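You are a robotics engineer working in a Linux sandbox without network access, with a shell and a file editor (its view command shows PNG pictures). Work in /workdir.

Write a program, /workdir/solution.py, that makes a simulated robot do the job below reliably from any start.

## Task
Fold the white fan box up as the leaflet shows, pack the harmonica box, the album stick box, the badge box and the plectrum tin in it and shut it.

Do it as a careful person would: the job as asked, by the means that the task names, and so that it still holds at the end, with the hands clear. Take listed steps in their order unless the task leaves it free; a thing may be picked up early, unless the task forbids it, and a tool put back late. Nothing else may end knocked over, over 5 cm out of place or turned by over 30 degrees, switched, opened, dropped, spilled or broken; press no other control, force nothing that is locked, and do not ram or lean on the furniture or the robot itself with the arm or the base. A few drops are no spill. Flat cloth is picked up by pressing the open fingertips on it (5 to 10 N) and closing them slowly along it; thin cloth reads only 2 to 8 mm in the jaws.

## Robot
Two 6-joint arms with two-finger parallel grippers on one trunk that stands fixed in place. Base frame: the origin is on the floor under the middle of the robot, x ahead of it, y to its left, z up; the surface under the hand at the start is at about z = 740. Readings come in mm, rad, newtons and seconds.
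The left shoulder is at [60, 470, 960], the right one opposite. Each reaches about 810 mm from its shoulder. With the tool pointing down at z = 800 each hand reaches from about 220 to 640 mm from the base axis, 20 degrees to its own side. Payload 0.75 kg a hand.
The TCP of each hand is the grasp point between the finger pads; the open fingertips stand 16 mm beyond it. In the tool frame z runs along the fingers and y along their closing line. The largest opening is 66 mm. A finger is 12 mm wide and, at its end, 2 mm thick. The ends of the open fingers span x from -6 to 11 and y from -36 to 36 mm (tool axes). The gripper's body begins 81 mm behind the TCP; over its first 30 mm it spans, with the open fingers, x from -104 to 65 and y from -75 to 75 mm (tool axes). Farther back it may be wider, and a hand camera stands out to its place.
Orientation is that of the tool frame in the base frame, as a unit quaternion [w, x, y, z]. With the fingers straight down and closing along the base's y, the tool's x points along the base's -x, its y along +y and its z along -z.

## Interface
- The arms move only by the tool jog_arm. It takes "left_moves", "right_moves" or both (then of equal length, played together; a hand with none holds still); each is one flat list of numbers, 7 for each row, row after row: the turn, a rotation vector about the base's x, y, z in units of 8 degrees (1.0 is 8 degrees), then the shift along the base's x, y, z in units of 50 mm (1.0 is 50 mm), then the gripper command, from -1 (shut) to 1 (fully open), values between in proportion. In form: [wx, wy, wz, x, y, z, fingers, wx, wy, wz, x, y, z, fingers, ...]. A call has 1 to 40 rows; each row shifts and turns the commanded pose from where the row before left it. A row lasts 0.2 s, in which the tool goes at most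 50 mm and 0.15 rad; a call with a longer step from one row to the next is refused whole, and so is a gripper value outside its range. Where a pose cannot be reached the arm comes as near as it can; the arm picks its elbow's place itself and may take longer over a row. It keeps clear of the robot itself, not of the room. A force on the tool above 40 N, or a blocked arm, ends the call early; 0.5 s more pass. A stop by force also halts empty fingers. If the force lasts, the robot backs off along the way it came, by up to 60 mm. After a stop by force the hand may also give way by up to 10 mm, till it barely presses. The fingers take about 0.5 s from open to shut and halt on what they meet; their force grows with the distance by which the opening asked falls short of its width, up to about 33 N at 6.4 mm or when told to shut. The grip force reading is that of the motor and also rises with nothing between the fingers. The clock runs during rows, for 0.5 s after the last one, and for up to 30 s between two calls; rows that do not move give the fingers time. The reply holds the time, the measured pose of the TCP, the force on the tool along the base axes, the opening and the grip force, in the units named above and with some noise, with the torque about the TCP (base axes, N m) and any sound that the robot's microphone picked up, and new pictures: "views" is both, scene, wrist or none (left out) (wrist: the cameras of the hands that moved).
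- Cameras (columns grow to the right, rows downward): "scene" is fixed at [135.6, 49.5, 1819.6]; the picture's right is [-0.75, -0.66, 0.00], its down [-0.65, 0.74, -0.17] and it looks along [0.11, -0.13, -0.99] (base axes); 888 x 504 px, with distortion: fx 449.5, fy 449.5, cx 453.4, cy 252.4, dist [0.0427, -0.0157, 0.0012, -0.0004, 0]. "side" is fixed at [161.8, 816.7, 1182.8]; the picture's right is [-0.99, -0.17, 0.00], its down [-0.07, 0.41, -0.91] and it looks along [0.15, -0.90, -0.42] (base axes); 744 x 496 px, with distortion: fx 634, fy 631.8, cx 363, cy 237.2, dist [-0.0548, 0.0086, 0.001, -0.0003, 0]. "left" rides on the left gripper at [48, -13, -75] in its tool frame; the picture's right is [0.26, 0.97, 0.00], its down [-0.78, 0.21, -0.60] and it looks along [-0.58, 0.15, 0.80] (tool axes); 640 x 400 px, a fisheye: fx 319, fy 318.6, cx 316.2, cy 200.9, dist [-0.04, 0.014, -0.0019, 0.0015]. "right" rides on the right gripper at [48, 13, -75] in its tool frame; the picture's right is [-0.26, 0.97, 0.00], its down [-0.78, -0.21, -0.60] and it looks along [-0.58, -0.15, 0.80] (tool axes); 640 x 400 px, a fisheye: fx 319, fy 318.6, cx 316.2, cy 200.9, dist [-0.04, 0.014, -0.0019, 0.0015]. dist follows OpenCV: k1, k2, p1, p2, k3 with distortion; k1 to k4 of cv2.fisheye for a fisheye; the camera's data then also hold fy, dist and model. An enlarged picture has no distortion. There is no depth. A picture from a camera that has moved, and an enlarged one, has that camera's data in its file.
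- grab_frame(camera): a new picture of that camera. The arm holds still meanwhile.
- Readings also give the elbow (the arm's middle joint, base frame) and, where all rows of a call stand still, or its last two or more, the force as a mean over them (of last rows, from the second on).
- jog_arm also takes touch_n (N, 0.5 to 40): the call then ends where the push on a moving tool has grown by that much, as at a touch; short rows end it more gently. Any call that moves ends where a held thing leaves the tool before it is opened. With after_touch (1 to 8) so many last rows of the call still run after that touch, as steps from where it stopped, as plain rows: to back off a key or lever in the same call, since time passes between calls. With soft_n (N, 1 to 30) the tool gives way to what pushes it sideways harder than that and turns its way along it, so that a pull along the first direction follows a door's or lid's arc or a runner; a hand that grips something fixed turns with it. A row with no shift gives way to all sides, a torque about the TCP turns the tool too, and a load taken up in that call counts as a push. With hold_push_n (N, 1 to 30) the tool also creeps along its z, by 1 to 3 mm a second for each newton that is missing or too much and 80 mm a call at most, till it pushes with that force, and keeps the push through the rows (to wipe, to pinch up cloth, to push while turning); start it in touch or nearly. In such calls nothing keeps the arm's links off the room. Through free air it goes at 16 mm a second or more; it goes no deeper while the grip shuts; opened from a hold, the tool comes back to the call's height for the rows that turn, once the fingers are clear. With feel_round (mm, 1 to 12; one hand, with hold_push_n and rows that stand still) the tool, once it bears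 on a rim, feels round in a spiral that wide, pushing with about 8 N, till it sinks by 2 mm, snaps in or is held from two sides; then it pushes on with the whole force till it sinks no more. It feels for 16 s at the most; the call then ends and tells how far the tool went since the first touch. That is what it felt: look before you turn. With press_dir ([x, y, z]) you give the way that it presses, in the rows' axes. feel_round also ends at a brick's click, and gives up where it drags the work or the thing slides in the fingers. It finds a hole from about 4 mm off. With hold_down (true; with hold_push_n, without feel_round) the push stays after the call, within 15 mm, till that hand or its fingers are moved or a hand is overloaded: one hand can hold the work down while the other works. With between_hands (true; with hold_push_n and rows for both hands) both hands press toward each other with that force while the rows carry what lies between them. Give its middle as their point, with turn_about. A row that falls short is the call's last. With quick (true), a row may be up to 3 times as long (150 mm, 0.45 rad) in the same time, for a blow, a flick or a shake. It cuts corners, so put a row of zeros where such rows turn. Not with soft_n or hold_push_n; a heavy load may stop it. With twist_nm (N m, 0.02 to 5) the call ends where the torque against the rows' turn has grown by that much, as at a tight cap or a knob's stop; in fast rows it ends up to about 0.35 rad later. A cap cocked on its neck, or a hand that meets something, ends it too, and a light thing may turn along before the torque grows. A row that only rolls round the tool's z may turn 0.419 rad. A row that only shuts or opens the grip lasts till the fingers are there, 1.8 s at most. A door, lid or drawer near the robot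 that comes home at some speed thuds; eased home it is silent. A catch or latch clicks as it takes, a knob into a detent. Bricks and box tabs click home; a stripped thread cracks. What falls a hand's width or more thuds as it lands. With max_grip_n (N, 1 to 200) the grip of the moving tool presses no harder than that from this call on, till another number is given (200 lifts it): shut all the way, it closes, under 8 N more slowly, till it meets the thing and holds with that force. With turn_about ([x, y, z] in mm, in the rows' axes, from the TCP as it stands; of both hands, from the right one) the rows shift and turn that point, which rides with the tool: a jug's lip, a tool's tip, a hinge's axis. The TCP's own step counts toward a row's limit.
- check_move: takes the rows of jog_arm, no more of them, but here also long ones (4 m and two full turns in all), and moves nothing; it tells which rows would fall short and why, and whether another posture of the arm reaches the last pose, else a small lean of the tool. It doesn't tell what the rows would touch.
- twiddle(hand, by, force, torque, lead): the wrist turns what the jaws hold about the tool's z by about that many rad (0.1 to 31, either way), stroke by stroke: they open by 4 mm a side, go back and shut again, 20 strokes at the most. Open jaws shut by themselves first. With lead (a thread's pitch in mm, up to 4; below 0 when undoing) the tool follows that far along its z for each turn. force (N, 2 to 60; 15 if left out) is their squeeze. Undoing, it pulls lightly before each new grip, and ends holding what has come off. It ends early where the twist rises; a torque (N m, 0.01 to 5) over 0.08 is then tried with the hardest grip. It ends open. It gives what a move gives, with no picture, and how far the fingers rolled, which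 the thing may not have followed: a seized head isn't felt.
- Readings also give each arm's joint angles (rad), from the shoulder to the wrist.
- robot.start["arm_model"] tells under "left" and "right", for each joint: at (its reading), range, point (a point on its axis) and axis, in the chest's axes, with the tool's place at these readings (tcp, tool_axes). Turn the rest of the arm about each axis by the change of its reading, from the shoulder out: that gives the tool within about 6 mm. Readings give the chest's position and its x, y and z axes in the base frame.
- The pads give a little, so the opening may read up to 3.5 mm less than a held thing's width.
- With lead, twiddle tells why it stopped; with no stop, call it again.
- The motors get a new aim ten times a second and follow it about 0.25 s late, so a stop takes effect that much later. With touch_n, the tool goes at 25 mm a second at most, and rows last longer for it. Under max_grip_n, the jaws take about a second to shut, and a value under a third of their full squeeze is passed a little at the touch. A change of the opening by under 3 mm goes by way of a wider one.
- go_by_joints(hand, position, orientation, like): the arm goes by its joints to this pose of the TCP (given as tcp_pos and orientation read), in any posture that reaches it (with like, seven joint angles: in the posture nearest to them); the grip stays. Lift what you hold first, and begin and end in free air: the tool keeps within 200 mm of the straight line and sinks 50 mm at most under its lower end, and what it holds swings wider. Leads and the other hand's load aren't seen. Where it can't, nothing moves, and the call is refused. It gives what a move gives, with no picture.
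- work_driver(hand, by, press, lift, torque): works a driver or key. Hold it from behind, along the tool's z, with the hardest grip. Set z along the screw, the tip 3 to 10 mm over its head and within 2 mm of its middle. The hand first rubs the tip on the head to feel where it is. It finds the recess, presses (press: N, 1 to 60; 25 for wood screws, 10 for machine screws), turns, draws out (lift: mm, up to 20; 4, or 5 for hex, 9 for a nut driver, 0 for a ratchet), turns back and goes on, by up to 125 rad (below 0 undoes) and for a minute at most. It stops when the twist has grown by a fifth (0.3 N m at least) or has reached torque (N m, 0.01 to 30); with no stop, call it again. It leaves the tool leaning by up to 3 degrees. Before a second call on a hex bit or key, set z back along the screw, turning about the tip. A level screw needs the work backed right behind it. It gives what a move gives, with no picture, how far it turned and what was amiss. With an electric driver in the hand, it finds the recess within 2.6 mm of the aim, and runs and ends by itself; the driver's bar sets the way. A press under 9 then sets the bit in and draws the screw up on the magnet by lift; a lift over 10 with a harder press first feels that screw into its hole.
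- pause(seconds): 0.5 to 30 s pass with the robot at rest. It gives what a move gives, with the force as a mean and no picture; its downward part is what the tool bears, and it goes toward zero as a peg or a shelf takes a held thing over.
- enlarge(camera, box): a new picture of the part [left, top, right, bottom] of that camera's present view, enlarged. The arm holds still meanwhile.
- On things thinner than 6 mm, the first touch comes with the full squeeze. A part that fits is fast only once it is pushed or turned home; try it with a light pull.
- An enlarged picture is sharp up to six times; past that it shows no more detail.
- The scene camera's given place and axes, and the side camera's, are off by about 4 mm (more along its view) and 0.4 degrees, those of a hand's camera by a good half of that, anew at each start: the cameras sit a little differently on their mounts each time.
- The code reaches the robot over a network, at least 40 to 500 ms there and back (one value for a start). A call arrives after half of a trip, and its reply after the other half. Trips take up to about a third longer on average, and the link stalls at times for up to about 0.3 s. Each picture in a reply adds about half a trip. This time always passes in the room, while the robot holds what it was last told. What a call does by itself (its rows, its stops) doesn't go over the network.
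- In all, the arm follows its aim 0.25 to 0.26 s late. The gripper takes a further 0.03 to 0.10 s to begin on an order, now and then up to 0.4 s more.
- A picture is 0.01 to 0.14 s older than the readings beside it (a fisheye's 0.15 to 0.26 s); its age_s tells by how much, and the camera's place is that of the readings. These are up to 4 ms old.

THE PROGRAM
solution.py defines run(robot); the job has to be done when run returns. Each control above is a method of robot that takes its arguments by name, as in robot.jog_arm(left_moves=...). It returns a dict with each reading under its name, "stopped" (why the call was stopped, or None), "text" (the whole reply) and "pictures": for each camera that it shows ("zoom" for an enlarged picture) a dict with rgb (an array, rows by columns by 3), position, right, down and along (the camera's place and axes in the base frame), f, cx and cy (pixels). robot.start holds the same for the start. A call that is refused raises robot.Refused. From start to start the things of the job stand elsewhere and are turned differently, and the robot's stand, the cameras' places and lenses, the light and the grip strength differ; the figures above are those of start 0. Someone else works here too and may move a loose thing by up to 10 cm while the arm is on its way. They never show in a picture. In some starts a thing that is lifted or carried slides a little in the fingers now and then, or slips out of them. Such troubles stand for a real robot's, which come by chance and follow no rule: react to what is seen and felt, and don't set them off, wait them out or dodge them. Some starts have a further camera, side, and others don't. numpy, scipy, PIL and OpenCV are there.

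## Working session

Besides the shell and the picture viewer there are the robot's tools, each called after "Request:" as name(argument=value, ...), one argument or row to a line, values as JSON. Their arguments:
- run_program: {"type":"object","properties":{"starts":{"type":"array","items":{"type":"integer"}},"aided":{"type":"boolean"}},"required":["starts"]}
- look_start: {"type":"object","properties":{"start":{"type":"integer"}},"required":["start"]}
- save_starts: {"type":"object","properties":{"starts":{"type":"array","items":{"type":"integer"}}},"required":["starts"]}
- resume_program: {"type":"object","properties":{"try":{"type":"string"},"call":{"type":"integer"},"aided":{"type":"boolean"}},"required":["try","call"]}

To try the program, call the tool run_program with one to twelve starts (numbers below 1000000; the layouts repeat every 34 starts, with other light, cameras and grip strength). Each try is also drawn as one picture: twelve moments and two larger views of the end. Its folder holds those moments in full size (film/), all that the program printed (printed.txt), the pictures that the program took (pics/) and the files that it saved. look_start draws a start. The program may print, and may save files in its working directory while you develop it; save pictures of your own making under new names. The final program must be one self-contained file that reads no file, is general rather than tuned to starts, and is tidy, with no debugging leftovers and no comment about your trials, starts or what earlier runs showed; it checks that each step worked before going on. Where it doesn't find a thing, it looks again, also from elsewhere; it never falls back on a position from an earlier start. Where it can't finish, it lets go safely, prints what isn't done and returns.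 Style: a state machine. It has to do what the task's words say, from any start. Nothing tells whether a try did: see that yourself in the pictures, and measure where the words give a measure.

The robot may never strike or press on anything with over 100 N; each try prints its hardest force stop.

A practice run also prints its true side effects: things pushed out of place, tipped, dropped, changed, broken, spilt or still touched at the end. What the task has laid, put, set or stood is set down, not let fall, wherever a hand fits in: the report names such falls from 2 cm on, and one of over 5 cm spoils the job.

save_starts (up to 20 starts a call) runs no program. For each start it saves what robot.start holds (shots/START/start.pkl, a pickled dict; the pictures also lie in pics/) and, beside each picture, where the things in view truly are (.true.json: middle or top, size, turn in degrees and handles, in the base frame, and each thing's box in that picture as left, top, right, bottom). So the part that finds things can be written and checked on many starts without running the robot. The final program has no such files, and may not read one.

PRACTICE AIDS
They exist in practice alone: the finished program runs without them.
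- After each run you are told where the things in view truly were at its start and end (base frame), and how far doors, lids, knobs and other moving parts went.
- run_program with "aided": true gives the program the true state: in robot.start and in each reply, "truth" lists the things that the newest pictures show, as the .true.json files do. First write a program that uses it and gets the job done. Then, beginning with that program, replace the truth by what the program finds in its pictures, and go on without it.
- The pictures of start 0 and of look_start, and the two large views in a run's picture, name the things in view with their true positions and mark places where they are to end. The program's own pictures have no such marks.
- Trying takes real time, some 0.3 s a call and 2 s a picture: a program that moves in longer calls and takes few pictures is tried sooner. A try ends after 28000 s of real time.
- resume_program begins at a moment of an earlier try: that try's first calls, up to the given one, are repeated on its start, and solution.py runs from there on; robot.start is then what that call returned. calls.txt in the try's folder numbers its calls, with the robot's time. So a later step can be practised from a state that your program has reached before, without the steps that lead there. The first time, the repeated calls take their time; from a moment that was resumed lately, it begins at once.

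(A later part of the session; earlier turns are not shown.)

Request:
run_program(
  starts=[0,5,8,15,22,28],
  aided=true,
)

```text
start 0: the program ran to its end; ended at 72 s after 42 calls; force stops 0; side effects: none; picture: runs/054_start0/film.png
truly, at the start (base frame, mm): white fan box middle [412.0, -129.0, 750.0], turned 0.0 degrees; harmonica box middle [359.0, 318.0, 760.0], turned 108.0 degrees; white fan box inside top [412.0, -127.0, 752.0], turned 0.0 degrees; album stick box middle [311.0, -363.0, 758.0], turned -176.0 degrees; badge box middle [394.0, -443.0, 758.0], turned -158.0 degrees; plectrum tin middle [282.0, 212.0, 758.0], turned -55.0 degrees; white fan box left lid wing middle [308.0, 64.0, 750.0], turned to 0.0 degrees (shut 90.0, open 0.0); white fan box lid middle [412.0, 61.0, 750.0], turned to 0.0 degrees (shut 90.0, open 0.0); white fan box left back ear middle [298.0, -32.0, 750.0], turned to 0.0 degrees (shut 90.0, open 0.0); white fan box back wall middle [412.0, -31.0, 750.0], turned to -0.0 degrees (shut 90.0, open 0.0); packing project board middle [397.0, -70.0, 744.0], turned -90.0 degrees; white fan box lid flap middle [412.0, 148.0, 750.0], turned to 0.0 degrees (shut 90.0, open 0.0); white fan box left side middle [297.0, -129.0, 750.0], turned to 0.0 degrees (shut 90.0, open 0.0); white fan box right lid wing middle [516.0, 64.0, 750.0], turned to 0.0 degrees (shut 90.0, open 0.0); white fan box right back ear middle [526.0, -32.0, 750.0], turned to 0.0 degrees (shut 90.0, open 0.0); white fan box right side middle [527.0, -129.0, 750.0], turned to 0.0 degrees (shut 90.0, open 0.0)
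truly, at the end (base frame, mm): white fan box middle [412.0, -129.0, 750.0], turned 0.0 degrees; harmonica box middle [359.0, 318.0, 760.0], turned 108.0 degrees; white fan box inside top [412.0, -127.0, 752.0], turned 0.0 degrees; album stick box middle [311.0, -363.0, 758.0], turned -176.0 degrees; badge box middle [394.0, -443.0, 758.0], turned -158.0 degrees; plectrum tin middle [282.0, 212.0, 758.0], turned -55.0 degrees; white fan box left front ear middle [297.0, -226.0, 750.0], turned to -0.0 degrees (shut 90.0, open 0.0); white fan box left side middle [297.0, -129.0, 750.0], turned to 0.0 degrees (shut 90.0, open 0.0); white fan box left lid wing middle [308.0, 64.0, 750.0], turned to 0.0 degrees (shut 90.0, open 0.0); white fan box left back ear middle [298.0, -32.0, 750.0], turned to 0.0 degrees (shut 90.0, open 0.0); white fan box front wall middle [412.0, -226.0, 750.0], turned to -0.0 degrees (shut 90.0, open 0.0); white fan box wall top middle [412.0, -255.0, 750.0], turned to -0.0 degrees (shut 90.0, open 0.0); white fan box inner wall middle [412.0, -283.0, 750.0], turned to -0.0 degrees (shut 90.0, open 0.0); white fan box lid flap middle [412.0, 148.0, 750.0], turned to 0.0 degrees (shut 90.0, open 0.0); packing project board middle [397.0, -70.0, 744.0], turned -90.0 degrees; white fan box lid middle [412.0, 61.0, 750.0], turned to 0.0 degrees (shut 90.0, open 0.0)
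truly, parts that move: white fan box left lid wing turns from 90 (shut) to 0 (open) degrees: 0 at the start, 0 to 0 on the way, 0 at the end; white fan box lid turns from 90 (shut) to 0 (open) degrees: 0 at the start, 0 to 0 on the way, 0 at the end; white fan box left back ear turns from 90 (shut) to 0 (open) degrees: 0 at the start, 0 to 0 on the way, 0 at the end; white fan box back wall turns from 90 (shut) to 0 (open) degrees: -0 at the start, -0 to -0 on the way, -0 at the end; white fan box lid flap turns from 90 (shut) to 0 (open) degrees: 0 at the start, 0 to 0 on the way, 0 at the end; white fan box left side turns from 90 (shut) to 0 (open) degrees: 0 at the start, 0 to 0 on the way, 0 at the end; white fan box right lid wing turns from 90 (shut) to 0 (open) degrees: 0 at the start, 0 to 0 on the way, 0 at the end; white fan box right back ear turns from 90 (shut) to 0 (open) degrees: 0 at the start, 0 to 0 on the way, 0 at the end
left [-0.03619638  2.6322318  -0.69956688] [0.88 0.64 1.14 0.   1.37 0.88]
left [ 0.51869898  1.01944489 -1.79481135] [0.89 0.59 1.47 0.42 0.65 0.63]
left [-0.86961627  0.25775195 -1.1307035 ] [ 1.01  0.71  1.18 -0.13  0.83  0.3 ]
left [ 0.17810409  0.65707201 -1.3894411 ] [ 0.81  0.8   1.1   0.46  0.89 -0.99]
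left [-0.95749279  0.16934699 -1.28359909] [ 0.91  0.51  1.53  0.28  1.   -1.23]
left [ 0.13524364  0.63917638 -0.04615174] [ 0.82  0.71  1.12 -0.12  1.44 -0.73]
left [-1.57484306  0.02062716 -1.64244691] [ 0.8   0.62  1.17  0.09  1.37 -1.83]
right [ 0.66405917 -0.66777243 -0.29979199] [0.72 0.34 1.68 0.   1.13 0.71]
right [-0.47072703 -0.13407324  0.04534018] [0.61 0.1  2.2  0.26 0.56 0.78]
right [-0.99977825  0.39992188 -0.49999983] [ 0.57  0.41  1.63 -0.    1.1  -0.47]
right [-0.17060238  1.05344252 -0.45027553] [ 0.52  0.53  1.57  0.43  0.9  -1.3 ]
right [-1.03892677  0.56167013 -1.77751806] [ 0.72  0.27  1.93  0.32  0.89 -1.49]
right [ 0.16684149 -0.8930321   0.05956981] [ 0.74  0.41  1.66 -0.2   1.26 -0.75]
right [-0.86855423  0.10007274 -0.83468113] [ 0.7   0.45  1.46  0.09  1.26 -1.95]

start 5: the program ran to its end; ended at 76 s after 43 calls; force stops 0; side effects: none; picture: runs/054_start5/film.png
truly, at the start (base frame, mm): white fan box middle [362.0, -79.0, 750.0], turned 0.0 degrees; harmonica box middle [460.0, 323.0, 760.0], turned 176.0 degrees; white fan box inside top [362.0, -77.0, 752.0], turned 0.0 degrees; album stick box middle [418.0, -374.0, 758.0], turned -84.0 degrees; badge box middle [479.0, -387.0, 758.0], turned -78.0 degrees; plectrum tin middle [297.0, 362.0, 758.0], turned -168.0 degrees; white fan box wall top middle [362.0, -205.0, 750.0], turned to -0.0 degrees (shut 90.0, open 0.0); white fan box front wall middle [362.0, -176.0, 750.0], turned to -0.0 degrees (shut 90.0, open 0.0); white fan box inner wall middle [362.0, -233.0, 750.0], turned to -0.0 degrees (shut 90.0, open 0.0); white fan box right front ear middle [477.0, -176.0, 750.0], turned to -0.0 degrees (shut 90.0, open 0.0); white fan box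 right side middle [477.0, -79.0, 750.0], turned to 0.0 degrees (shut 90.0, open 0.0); white fan box left front ear middle [247.0, -176.0, 750.0], turned to -0.0 degrees (shut 90.0, open 0.0); box leaflet middle [633.0, -77.0, 873.0], turned -94.0 degrees; packing project board middle [347.0, -20.0, 744.0], turned -90.0 degrees; white fan box left side middle [247.0, -79.0, 750.0], turned to 0.0 degrees (shut 90.0, open 0.0); white fan box left lid wing middle [258.0, 114.0, 750.0], turned to 0.0 degrees (shut 90.0, open 0.0)
truly, at the end (base frame, mm): white fan box middle [362.0, -79.0, 750.0], turned 0.0 degrees; harmonica box middle [460.0, 323.0, 760.0], turned 176.0 degrees; white fan box inside top [362.0, -77.0, 752.0], turned 0.0 degrees; album stick box middle [418.0, -374.0, 758.0], turned -84.0 degrees; badge box middle [479.0, -387.0, 758.0], turned -78.0 degrees; plectrum tin middle [297.0, 362.0, 758.0], turned -168.0 degrees; white fan box left front ear middle [247.0, -176.0, 750.0], turned to -0.0 degrees (shut 90.0, open 0.0); white fan box left lid wing middle [258.0, 114.0, 750.0], turned to 0.0 degrees (shut 90.0, open 0.0); white fan box left side middle [247.0, -79.0, 750.0], turned to 0.0 degrees (shut 90.0, open 0.0); white fan box inner wall middle [362.0, -233.0, 750.0], turned to -0.0 degrees (shut 90.0, open 0.0); white fan box left back ear middle [248.0, 18.0, 750.0], turned to 0.0 degrees (shut 90.0, open 0.0); white fan box wall top middle [362.0, -205.0, 750.0], turned to -0.0 degrees (shut 90.0, open 0.0); white fan box front wall middle [362.0, -176.0, 750.0], turned to -0.0 degrees (shut 90.0, open 0.0); white fan box lid flap middle [362.0, 198.0, 750.0], turned to 0.0 degrees (shut 90.0, open 0.0); white fan box lid middle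 [362.0, 111.0, 750.0], turned to 0.0 degrees (shut 90.0, open 0.0); packing project board middle [347.0, -20.0, 744.0], turned -90.0 degrees
truly, parts that move: white fan box wall top turns from 90 (shut) to 0 (open) degrees: -0 at the start, -0 to -0 on the way, -0 at the end; white fan box front wall turns from 90 (shut) to 0 (open) degrees: -0 at the start, -0 to -0 on the way, -0 at the end; white fan box inner wall turns from 90 (shut) to 0 (open) degrees: -0 at the start, -0 to -0 on the way, -0 at the end; white fan box right front ear turns from 90 (shut) to 0 (open) degrees: -0 at the start, -0 to -0 on the way, -0 at the end; white fan box right side turns from 90 (shut) to 0 (open) degrees: 0 at the start, 0 to 0 on the way, 0 at the end; white fan box left front ear turns from 90 (shut) to 0 (open) degrees: -0 at the start, -0 to -0 on the way, -0 at the end; white fan box left side turns from 90 (shut) to 0 (open) degrees: 0 at the start, 0 to 0 on the way, 0 at the end; white fan box left lid wing turns from 90 (shut) to 0 (open) degrees: 0 at the start, 0 to 0 on the way, 0 at the end
left [-0.10025467  1.96445621 -1.59987623] [0.88 0.64 1.14 0.   1.37 0.88]
left [-0.08984795  1.12776856 -1.76781573] [0.89 0.59 1.47 0.42 0.65 0.63]
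left [-0.00069013  0.65980554 -0.50859082] [ 1.01  0.71  1.18 -0.13  0.83  0.3 ]
left [ 1.33950835  1.16241968 -1.19255557] [ 0.81  0.8   1.1   0.46  0.89 -0.99]
left [-1.56553776  3.62309729 -2.27152649] [ 0.91  0.51  1.52  0.28  1.   -1.23]
left [1.49408472 0.23885051 1.4537031 ] [ 0.82  0.71  1.12 -0.12  1.44 -0.73]
left [-0.58300697  0.35157264 -2.84322183] [ 0.8   0.62  1.17  0.09  1.37 -1.83]
right [ 1.83205044 -0.93596868 -2.89982105] [0.72 0.34 1.68 0.   1.13 0.71]
right [ 0.16385052 -0.14405713 -0.55162127] [0.61 0.1  2.2  0.26 0.56 0.78]
right [-0.96782009 -0.15557473  0.20014805] [ 0.57  0.41  1.63 -0.    1.1  -0.48]
right [-0.1198346   1.39784808 -0.53291746] [ 0.52  0.53  1.57  0.43  0.9  -1.3 ]
right [ 0.16888498 -0.37042874 -1.86265117] [ 0.72  0.27  1.93  0.32  0.89 -1.49]
right [ 1.23903162 -1.22884263  1.14198762] [ 0.74  0.41  1.66 -0.2   1.26 -0.75]
right [-0.42205749 -1.47426703 -0.54111373] [ 0.7   0.45  1.46  0.09  1.26 -1.95]

start 8: the program ran to its end; ended at 71 s after 42 calls; force stops 0; side effects: none; picture: runs/054_start8/film.png
truly, at the start (base frame, mm): white fan box middle [512.0, -179.0, 750.0], turned 0.0 degrees; harmonica box middle [522.0, 289.0, 758.0], turned 171.0 degrees; white fan box inside top [512.0, -177.0, 752.0], turned 0.0 degrees; album stick box middle [380.0, -358.0, 758.0], turned -97.0 degrees; badge box middle [624.0, -425.0, 758.0], turned 52.0 degrees; plectrum tin middle [510.0, 194.0, 758.0], turned -61.0 degrees; white fan box left front ear middle [397.0, -276.0, 750.0], turned to -0.0 degrees (shut 90.0, open 0.0); white fan box inner wall middle [512.0, -333.0, 750.0], turned to 0.0 degrees (shut 90.0, open 0.0); white fan box wall top middle [512.0, -305.0, 750.0], turned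 to -0.0 degrees (shut 90.0, open 0.0); white fan box front wall middle [512.0, -276.0, 750.0], turned to -0.0 degrees (shut 90.0, open 0.0); white fan box left side middle [397.0, -179.0, 750.0], turned to 0.0 degrees (shut 90.0, open 0.0); white fan box left lid wing middle [408.0, 14.0, 750.0], turned to 0.0 degrees (shut 90.0, open 0.0); white fan box right front ear middle [626.0, -276.0, 750.0], turned to -0.0 degrees (shut 90.0, open 0.0); white fan box left back ear middle [397.0, -82.0, 750.0], turned to 0.0 degrees (shut 90.0, open 0.0); packing project board middle [497.0, -120.0, 744.0], turned -90.0 degrees; white fan box lid flap middle [512.0, 98.0, 750.0], turned to 0.0 degrees (shut 90.0, open 0.0)
truly, at the end (base frame, mm): white fan box middle [512.0, -179.0, 750.0], turned 0.0 degrees; harmonica box middle [522.0, 289.0, 758.0], turned 171.0 degrees; white fan box inside top [512.0, -177.0, 752.0], turned 0.0 degrees; album stick box middle [380.0, -358.0, 758.0], turned -97.0 degrees; badge box middle [624.0, -425.0, 758.0], turned 52.0 degrees; plectrum tin middle [510.0, 194.0, 758.0], turned -61.0 degrees; white fan box left side middle [397.0, -179.0, 750.0], turned to 0.0 degrees (shut 90.0, open 0.0); white fan box left front ear middle [397.0, -276.0, 750.0], turned to -0.0 degrees (shut 90.0, open 0.0); white fan box left back ear middle [397.0, -82.0, 750.0], turned to 0.0 degrees (shut 90.0, open 0.0)
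truly, parts that move: white fan box left front ear turns from 90 (shut) to 0 (open) degrees: -0 at the start, -0 to -0 on the way, -0 at the end; white fan box inner wall turns from 90 (shut) to 0 (open) degrees: 0 at the start, 0 to 0 on the way, 0 at the end; white fan box wall top turns from 90 (shut) to 0 (open) degrees: -0 at the start, -0 to -0 on the way, -0 at the end; white fan box front wall turns from 90 (shut) to 0 (open) degrees: -0 at the start, -0 to -0 on the way, -0 at the end; white fan box left side turns from 90 (shut) to 0 (open) degrees: 0 at the start, 0 to 0 on the way, 0 at the end; white fan box left lid wing turns from 90 (shut) to 0 (open) degrees: 0 at the start, 0 to 0 on the way, 0 at the end; white fan box right front ear turns from 90 (shut) to 0 (open) degrees: -0 at the start, -0 to -0 on the way, -0 at the end; white fan box left back ear turns from 90 (shut) to 0 (open) degrees: 0 at the start, 0 to 0 on the way, 0 at the end
left [ 1.13587948  4.33200028 -1.19971788] [0.88 0.64 1.14 0.   1.37 0.88]
left [ 0.49655434  2.48816462 -2.39381575] [0.89 0.59 1.48 0.42 0.65 0.63]
left [ 0.69715166 -1.13411657 -1.61133076] [ 1.01  0.71  1.19 -0.13  0.83  0.3 ]
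left [ 0.83216838  1.0382745  -1.27843096] [ 0.81  0.8   1.1   0.46  0.89 -0.99]
left [ 0.2688042   0.14014828 -3.47935729] [ 0.91  0.51  1.53  0.28  1.   -1.23]
left [-1.15705718  2.55016753 -0.96185459] [ 0.82  0.71  1.12 -0.12  1.44 -0.73]
left [-1.9846536   0.95859137 -2.5355374 ] [ 0.8   0.62  1.17  0.09  1.37 -1.83]
right [-1.3319822  -1.03183531 -0.20000708] [0.72 0.34 1.67 0.   1.13 0.71]
right [-1.63078432 -0.0140599   0.65806217] [0.61 0.1  2.2  0.26 0.56 0.78]
right [-1.73946259 -1.25957743 -0.29974361] [ 0.57  0.42  1.63 -0.    1.1  -0.47]
right [-0.54162621  0.03615177 -1.35784874] [ 0.52  0.53  1.56  0.43  0.9  -1.3 ]
right [-1.1141604   1.65216076  0.64093163] [ 0.72  0.27  1.93  0.32  0.89 -1.49]
right [-0.50588902  1.57157597  0.74179002] [ 0.74  0.41  1.66 -0.2   1.26 -0.75]
right [-1.26212127 -0.89763174 -0.7386252 ] [ 0.7   0.45  1.46  0.09  1.26 -1.95]

start 15: the program ran to its end; ended at 73 s after 42 calls; force stops 0; side effects: none; picture: runs/054_start15/film.png
truly, at the start (base frame, mm): white fan box middle [404.0, -12.0, 750.0], turned 0.0 degrees; harmonica box middle [501.0, 370.0, 760.0], turned 167.0 degrees; white fan box inside top [404.0, -10.0, 752.0], turned 0.0 degrees; album stick box middle [244.0, -244.0, 758.0], turned -103.0 degrees; badge box middle [383.0, -252.0, 758.0], turned 143.0 degrees; plectrum tin middle [315.0, 319.0, 758.0], turned 5.0 degrees; white fan box left front ear middle [289.0, -108.0, 750.0], turned to -0.0 degrees (shut 90.0, open 0.0); white fan box front wall middle [403.0, -109.0, 750.0], turned to -0.0 degrees (shut 90.0, open 0.0); white fan box wall top middle [403.0, -138.0, 750.0], turned to -0.0 degrees (shut 90.0, open 0.0); white fan box inner wall middle [403.0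, -166.0, 750.0], turned to -0.0 degrees (shut 90.0, open 0.0); white fan box left side middle [289.0, -11.0, 750.0], turned to 0.0 degrees (shut 90.0, open 0.0); packing project board middle [389.0, 47.0, 744.0], turned -90.0 degrees; white fan box right front ear middle [518.0, -110.0, 750.0], turned to -0.0 degrees (shut 90.0, open 0.0); white fan box left lid wing middle [302.0, 181.0, 750.0], turned to 0.0 degrees (shut 90.0, open 0.0); white fan box lid middle [405.0, 178.0, 750.0], turned to 0.0 degrees (shut 90.0, open 0.0); white fan box lid flap middle [406.0, 265.0, 750.0], turned to 0.0 degrees (shut 90.0, open 0.0)
truly, at the end (base frame, mm): white fan box middle [404.0, -12.0, 750.0], turned 0.0 degrees; harmonica box middle [501.0, 370.0, 760.0], turned 167.0 degrees; white fan box inside top [404.0, -10.0, 752.0], turned 0.0 degrees; album stick box middle [244.0, -244.0, 758.0], turned -103.0 degrees; badge box middle [383.0, -252.0, 758.0], turned 143.0 degrees; plectrum tin middle [315.0, 319.0, 758.0], turned 5.0 degrees; white fan box left lid wing middle [302.0, 181.0, 750.0], turned to 0.0 degrees (shut 90.0, open 0.0); white fan box left front ear middle [289.0, -108.0, 750.0], turned to -0.0 degrees (shut 90.0, open 0.0); white fan box left back ear middle [290.0, 86.0, 750.0], turned to 0.0 degrees (shut 90.0, open 0.0); white fan box left side middle [289.0, -11.0, 750.0], turned to 0.0 degrees (shut 90.0, open 0.0); white fan box inner wall middle [403.0, -166.0, 750.0], turned to -0.0 degrees (shut 90.0, open 0.0); white fan box lid flap middle [406.0, 265.0, 750.0], turned to 0.0 degrees (shut 90.0, open 0.0); white fan box lid middle [405.0, 178.0, 750.0], turned to 0.0 degrees (shut 90.0, open 0.0); white fan box wall top middle [403.0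, -138.0, 750.0], turned to -0.0 degrees (shut 90.0, open 0.0); white fan box front wall middle [403.0, -109.0, 750.0], turned to -0.0 degrees (shut 90.0, open 0.0); white fan box back wall middle [405.0, 86.0, 750.0], turned to -0.0 degrees (shut 90.0, open 0.0)
truly, parts that move: white fan box left front ear turns from 90 (shut) to 0 (open) degrees: -0 at the start, -0 to -0 on the way, -0 at the end; white fan box front wall turns from 90 (shut) to 0 (open) degrees: -0 at the start, -0 to -0 on the way, -0 at the end; white fan box wall top turns from 90 (shut) to 0 (open) degrees: -0 at the start, -0 to -0 on the way, -0 at the end; white fan box inner wall turns from 90 (shut) to 0 (open) degrees: -0 at the start, -0 to -0 on the way, -0 at the end; white fan box left side turns from 90 (shut) to 0 (open) degrees: 0 at the start, 0 to 0 on the way, 0 at the end; white fan box right front ear turns from 90 (shut) to 0 (open) degrees: -0 at the start, -0 to -0 on the way, -0 at the end; white fan box left lid wing turns from 90 (shut) to 0 (open) degrees: 0 at the start, 0 to 0 on the way, 0 at the end; white fan box lid turns from 90 (shut) to 0 (open) degrees: 0 at the start, 0 to 0 on the way, 0 at the end
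left [0.69986633 1.50016881 0.20000003] [0.88 0.64 1.14 0.   1.37 0.88]
left [-0.63392144  1.47245552 -2.73066106] [0.89 0.59 1.48 0.42 0.65 0.63]
left [-1.1594598   0.06951392 -1.53105111] [ 1.01  0.71  1.18 -0.13  0.83  0.29]
left [ 1.82882224  1.48114889 -0.70337971] [ 0.81  0.8   1.1   0.46  0.89 -0.99]
left [-0.87506304  1.53490738  0.15108726] [ 0.91  0.51  1.52  0.28  1.   -1.23]
left [ 2.06948681  0.46295585 -0.7419884 ] [ 0.82  0.71  1.12 -0.12  1.44 -0.73]
left [-1.54355765  0.53385065 -2.13759275] [ 0.8   0.62  1.17  0.09  1.37 -1.83]
right [ 2.06407672 -0.46775491 -0.99979208] [0.72 0.34 1.67 0.   1.13 0.71]
right [ 0.50403309 -0.51112007 -1.31745817] [0.61 0.1  2.2  0.26 0.56 0.78]
right [-0.28431959 -0.32766696 -0.20023079] [ 0.57  0.41  1.63 -0.    1.1  -0.47]
right [ 0.50431384 -0.34740164 -0.95204002] [ 0.52  0.53  1.56  0.43  0.9  -1.3 ]
right [-0.65774211  1.32213728 -1.47355577] [ 0.72  0.27  1.93  0.32  0.89 -1.49]
right [ 0.49432727 -0.07194949  0.65327596] [ 0.74  0.41  1.66 -0.2   1.26 -0.75]
right [ 0.07687672 -1.07525728 -1.24121575] [ 0.7   0.45  1.46  0.09  1.26 -1.95]

start 22: the program ran to its end; ended at 76 s after 43 calls; force stops 0; side effects: none; picture: runs/054_start22/film.png
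truly, at the start (base frame, mm): white fan box middle [402.0, -114.0, 750.0], turned 0.0 degrees; harmonica box middle [552.0, 266.0, 760.0], turned 145.0 degrees; white fan box inside top [402.0, -112.0, 752.0], turned 0.0 degrees; album stick box middle [401.0, -459.0, 757.0], turned 98.0 degrees; badge box middle [332.0, -411.0, 758.0], turned 34.0 degrees; plectrum tin middle [392.0, 359.0, 755.0], turned 112.0 degrees; white fan box left lid wing middle [300.0, 79.0, 750.0], turned to 0.0 degrees (shut 90.0, open 0.0); white fan box front wall middle [401.0, -211.0, 750.0], turned to -0.0 degrees (shut 90.0, open 0.0); white fan box wall top middle [401.0, -240.0, 750.0], turned to 0.0 degrees (shut 90.0, open 0.0); white fan box lid middle [403.0, 75.0, 750.0], turned to 0.0 degrees (shut 90.0, open 0.0); white fan box inner wall middle [400.0, -268.0, 750.0], turned to 0.0 degrees (shut 90.0, open 0.0); white fan box left front ear middle [286.0, -210.0, 750.0], turned to -0.0 degrees (shut 90.0, open 0.0); white fan box lid flap middle [404.0, 163.0, 750.0], turned to 0.0 degrees (shut 90.0, open 0.0); white fan box left back ear middle [288.0, -16.0, 750.0], turned to 0.0 degrees (shut 90.0, open 0.0); white fan box left side middle [287.0, -113.0, 750.0], turned to -0.0 degrees (shut 90.0, open 0.0); white fan box back wall middle [403.0, -17.0, 750.0], turned to -0.0 degrees (shut 90.0, open 0.0)
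truly, at the end (base frame, mm): white fan box middle [402.0, -114.0, 750.0], turned 0.0 degrees; harmonica box middle [552.0, 266.0, 760.0], turned 145.0 degrees; white fan box inside top [402.0, -112.0, 752.0], turned 0.0 degrees; album stick box middle [401.0, -459.0, 757.0], turned 98.0 degrees; badge box middle [332.0, -411.0, 758.0], turned 34.0 degrees; plectrum tin middle [392.0, 359.0, 755.0], turned 112.0 degrees; white fan box left front ear middle [286.0, -210.0, 750.0], turned to -0.0 degrees (shut 90.0, open 0.0); white fan box left side middle [287.0, -113.0, 750.0], turned to -0.0 degrees (shut 90.0, open 0.0); white fan box left lid wing middle [300.0, 79.0, 750.0], turned to 0.0 degrees (shut 90.0, open 0.0); white fan box left back ear middle [288.0, -16.0, 750.0], turned to 0.0 degrees (shut 90.0, open 0.0); white fan box wall top middle [401.0, -240.0, 750.0], turned to 0.0 degrees (shut 90.0, open 0.0); white fan box front wall middle [401.0, -211.0, 750.0], turned to -0.0 degrees (shut 90.0, open 0.0); white fan box inner wall middle [400.0, -268.0, 750.0], turned to 0.0 degrees (shut 90.0, open 0.0); white fan box lid flap middle [404.0, 163.0, 750.0], turned to 0.0 degrees (shut 90.0, open 0.0); packing project board middle [387.0, -55.0, 744.0], turned -90.0 degrees; white fan box lid middle [403.0, 75.0, 750.0], turned to 0.0 degrees (shut 90.0, open 0.0)
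truly, parts that move: white fan box left lid wing turns from 90 (shut) to 0 (open) degrees: 0 at the start, 0 to 0 on the way, 0 at the end; white fan box front wall turns from 90 (shut) to 0 (open) degrees: -0 at the start, -0 to -0 on the way, -0 at the end; white fan box wall top turns from 90 (shut) to 0 (open) degrees: 0 at the start, 0 to 0 on the way, 0 at the end; white fan box lid turns from 90 (shut) to 0 (open) degrees: 0 at the start, 0 to 0 on the way, 0 at the end; white fan box inner wall turns from 90 (shut) to 0 (open) degrees: 0 at the start, 0 to 0 on the way, 0 at the end; white fan box left front ear turns from 90 (shut) to 0 (open) degrees: -0 at the start, -0 to -0 on the way, -0 at the end; white fan box lid flap turns from 90 (shut) to 0 (open) degrees: 0 at the start, 0 to 0 on the way, 0 at the end; white fan box left back ear turns from 90 (shut) to 0 (open) degrees: 0 at the start, 0 to 0 on the way, 0 at the end
left [-0.89995821  0.93165188 -0.29997962] [0.88 0.64 1.14 0.   1.37 0.88]
left [ 0.0050446   1.27489926 -1.32819757] [0.89 0.59 1.47 0.42 0.65 0.63]
left [-1.04139377  0.78166052 -1.49621349] [ 1.01  0.71  1.18 -0.13  0.83  0.3 ]
left [-0.58384654  1.16240478 -1.59191286] [ 0.81  0.8   1.1   0.46  0.89 -0.99]
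left [-0.1309864   0.34010693 -2.37881752] [ 0.91  0.51  1.53  0.28  1.   -1.23]
left [ 0.07130772  0.57224749 -0.65801607] [ 0.82  0.71  1.12 -0.12  1.44 -0.73]
left [-0.84640634  0.03695458 -2.63757685] [ 0.8   0.62  1.17  0.09  1.37 -1.83]
right [ 0.96349744 -2.26429962  0.10034621] [0.72 0.34 1.67 0.   1.13 0.71]
right [-0.13731498 -0.56307484  0.5599535 ] [0.61 0.1  2.2  0.26 0.56 0.78]
right [-1.39585621 -0.97143948 -1.49995029] [ 0.57  0.41  1.63 -0.    1.1  -0.47]
right [-1.1178634  -0.42679081 -0.34325722] [ 0.52  0.53  1.56  0.43  0.9  -1.3 ]
right [ 0.23379323 -1.53457936 -1.46106007] [ 0.72  0.27  1.93  0.32  0.89 -1.49]
right [-0.86696806 -0.8722355  -0.04648773] [ 0.74  0.41  1.66 -0.2   1.26 -0.75]
right [-2.6081141  -1.12087562 -0.83182737] [ 0.7   0.45  1.46  0.09  1.26 -1.95]

start 28: the program ran to its end; ended at 76 s after 42 calls; force stops 0; side effects: none; picture: runs/054_start28/film.png
truly, at the start (base frame, mm): white fan box middle [408.0, -24.0, 750.0], turned 0.0 degrees; harmonica box middle [401.0, 333.0, 760.0], turned 58.0 degrees; white fan box inside top [408.0, -23.0, 752.0], turned 0.0 degrees; album stick box middle [417.0, -374.0, 755.0], turned 179.0 degrees; badge box middle [482.0, -309.0, 758.0], turned 76.0 degrees; plectrum tin middle [246.0, 251.0, 758.0], turned -91.0 degrees; white fan box left front ear middle [293.0, -122.0, 750.0], turned to -0.0 degrees (shut 90.0, open 0.0); white fan box wall top middle [408.0, -150.0, 750.0], turned to -0.0 degrees (shut 90.0, open 0.0); white fan box front wall middle [408.0, -122.0, 750.0], turned to -0.0 degrees (shut 90.0, open 0.0); white fan box inner wall middle [408.0, -179.0, 750.0], turned to 0.0 degrees (shut 90.0, open 0.0); white fan box left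 side middle [293.0, -24.0, 750.0], turned to 0.0 degrees (shut 90.0, open 0.0); white fan box left back ear middle [293.0, 73.0, 750.0], turned to 0.0 degrees (shut 90.0, open 0.0); packing project board middle [393.0, 34.0, 744.0], turned -90.0 degrees; white fan box left lid wing middle [304.0, 168.0, 750.0], turned to 0.0 degrees (shut 90.0, open 0.0); white fan box right front ear middle [522.0, -122.0, 750.0], turned to -0.0 degrees (shut 90.0, open 0.0); white fan box back wall middle [408.0, 73.0, 750.0], turned to -0.0 degrees (shut 90.0, open 0.0)
truly, at the end (base frame, mm): white fan box middle [408.0, -24.0, 750.0], turned 0.0 degrees; harmonica box middle [401.0, 333.0, 760.0], turned 58.0 degrees; white fan box inside top [408.0, -23.0, 752.0], turned 0.0 degrees; album stick box middle [417.0, -374.0, 755.0], turned 179.0 degrees; badge box middle [482.0, -309.0, 758.0], turned 76.0 degrees; plectrum tin middle [246.0, 251.0, 758.0], turned -91.0 degrees; white fan box left lid wing middle [304.0, 168.0, 750.0], turned to 0.0 degrees (shut 90.0, open 0.0); white fan box left front ear middle [293.0, -122.0, 750.0], turned to -0.0 degrees (shut 90.0, open 0.0); white fan box left back ear middle [293.0, 73.0, 750.0], turned to 0.0 degrees (shut 90.0, open 0.0); white fan box left side middle [293.0, -24.0, 750.0], turned to 0.0 degrees (shut 90.0, open 0.0); white fan box lid flap middle [408.0, 252.0, 750.0], turned to 0.0 degrees (shut 90.0, open 0.0); white fan box inner wall middle [408.0, -179.0, 750.0], turned to 0.0 degrees (shut 90.0, open 0.0); white fan box lid middle [408.0, 165.0, 750.0], turned to 0.0 degrees (shut 90.0, open 0.0); white fan box wall top middle [408.0, -150.0, 750.0], turned to -0.0 degrees (shut 90.0, open 0.0); white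 fan box front wall middle [408.0, -122.0, 750.0], turned to -0.0 degrees (shut 90.0, open 0.0); white fan box back wall middle [408.0, 73.0, 750.0], turned to -0.0 degrees (shut 90.0, open 0.0)
truly, parts that move: white fan box left front ear turns from 90 (shut) to 0 (open) degrees: -0 at the start, -0 to -0 on the way, -0 at the end; white fan box wall top turns from 90 (shut) to 0 (open) degrees: -0 at the start, -0 to -0 on the way, -0 at the end; white fan box front wall turns from 90 (shut) to 0 (open) degrees: -0 at the start, -0 to -0 on the way, -0 at the end; white fan box inner wall turns from 90 (shut) to 0 (open) degrees: 0 at the start, 0 to 0 on the way, 0 at the end; white fan box left side turns from 90 (shut) to 0 (open) degrees: 0 at the start, 0 to 0 on the way, 0 at the end; white fan box left back ear turns from 90 (shut) to 0 (open) degrees: 0 at the start, 0 to 0 on the way, 0 at the end; white fan box left lid wing turns from 90 (shut) to 0 (open) degrees: 0 at the start, 0 to 0 on the way, 0 at the end; white fan box right front ear turns from 90 (shut) to 0 (open) degrees: -0 at the start, -0 to -0 on the way, -0 at the end
left [ 0.19915925  2.8276349  -0.49961864] [0.88 0.64 1.14 0.   1.37 0.88]
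left [-0.41291442  1.00534905 -1.14751547] [0.89 0.59 1.47 0.42 0.65 0.63]
left [ 0.12321509 -0.27847582 -1.25358057] [ 1.01  0.71  1.18 -0.13  0.83  0.29]
left [-0.9101225   1.01939337 -1.56766066] [ 0.81  0.8   1.1   0.46  0.89 -0.99]
left [-1.63160362  1.31721287 -1.76265138] [ 0.91  0.51  1.52  0.28  1.   -1.23]
left [-0.14926645  2.34086878 -1.34590557] [ 0.82  0.71  1.12 -0.12  1.44 -0.73]
left [-0.74557214 -0.1640065  -2.73779187] [ 0.8   0.62  1.17  0.09  1.37 -1.83]
right [ 1.60017346 -1.2998969  -0.2000001 ] [0.72 0.34 1.67 0.   1.13 0.71]
right [ 0.63762107 -0.66076869  0.25618173] [0.61 0.1  2.2  0.26 0.56 0.78]
right [-0.87866339 -1.2194158  -0.79856883] [ 0.57  0.41  1.63 -0.    1.1  -0.47]
right [-0.36003591 -0.20614349 -0.83521754] [ 0.52  0.53  1.56  0.43  0.9  -1.3 ]
right [ 0.77288196 -0.6710319  -1.16323946] [ 0.72  0.27  1.93  0.32  0.9  -1.49]
right [-1.92495756e-04 -3.85242109e-01 -2.69989803e-01] [ 0.74  0.41  1.66 -0.2   1.26 -0.75]
right [-1.34411381 -1.33167771 -0.23706759] [ 0.7   0.45  1.46  0.09  1.26 -1.95]
```

```bash
cd /workdir; ls -ld --time-style=full-iso runs/05[4-9]*/data.pkl
```

```text
-rw-r--r-- 1 agent agent 20522731 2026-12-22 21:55:52.933336964 +0000 runs/054_start0/data.pkl
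-rw-r--r-- 1 agent agent 20522771 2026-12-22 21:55:56.833337129 +0000 runs/054_start15/data.pkl
-rw-r--r-- 1 agent agent 20522774 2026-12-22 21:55:28.329335927 +0000 runs/054_start22/data.pkl
-rw-r--r-- 1 agent agent 20522791 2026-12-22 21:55:23.417335719 +0000 runs/054_start28/data.pkl
-rw-r--r-- 1 agent agent 20522651 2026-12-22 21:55:22.165335667 +0000 runs/054_start5/data.pkl
-rw-r--r-- 1 agent agent 20521304 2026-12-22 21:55:18.525335513 +0000 runs/054_start8/data.pkl
```

```bash
cd /workdir; ls; ls src dev tools; wc -l src/* dev/*.py tools/*
```

```text
dev
pics
runs
shots
solution.py
src
start0
tools
dev:
e1.py
e10.py
e11.py
e12.py
e13.py
e14.py
e15.py
e16.py
e17.py
e18.py
e19.py
e2.py
e20.py
e21.py
e22.py
e23.py
e24.py
e25.py
e26.py
e27.py
e3.py
e4.py
e5.py
e6.py
e7.py
e8.py
e9.py
f1.py
f2.py
lib0.py
lib1.py
lib2.py
model.py

src:
a.py
collect.py

tools:
cal.py
cal2.py
lay.py
mk.py
pr.sh
rect.py
sheet.py
  336 src/a.py
   35 src/collect.py
   22 dev/e1.py
   11 dev/e10.py
   16 dev/e11.py
    9 dev/e12.py
   16 dev/e13.py
   15 dev/e14.py
    5 dev/e15.py
    8 dev/e16.py
    5 dev/e17.py
    5 dev/e18.py
   14 dev/e19.py
   19 dev/e2.py
   13 dev/e20.py
    7 dev/e21.py
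   10 dev/e22.py
    8 dev/e23.py
    6 dev/e24.py
   25 dev/e25.py
   48 dev/e26.py
   19 dev/e27.py
   13 dev/e3.py
   19 dev/e4.py
   12 dev/e5.py
   10 dev/e6.py
   24 dev/e7.py
   23 dev/e8.py
   20 dev/e9.py
  111 dev/f1.py
   63 dev/f2.py
   82 dev/lib0.py
  121 dev/lib1.py
  160 dev/lib2.py
   28 dev/model.py
   34 tools/cal.py
   29 tools/cal2.py
    9 tools/lay.py
    7 tools/mk.py
    5 tools/pr.sh
   20 tools/rect.py
   14 tools/sheet.py
 1456 total
```

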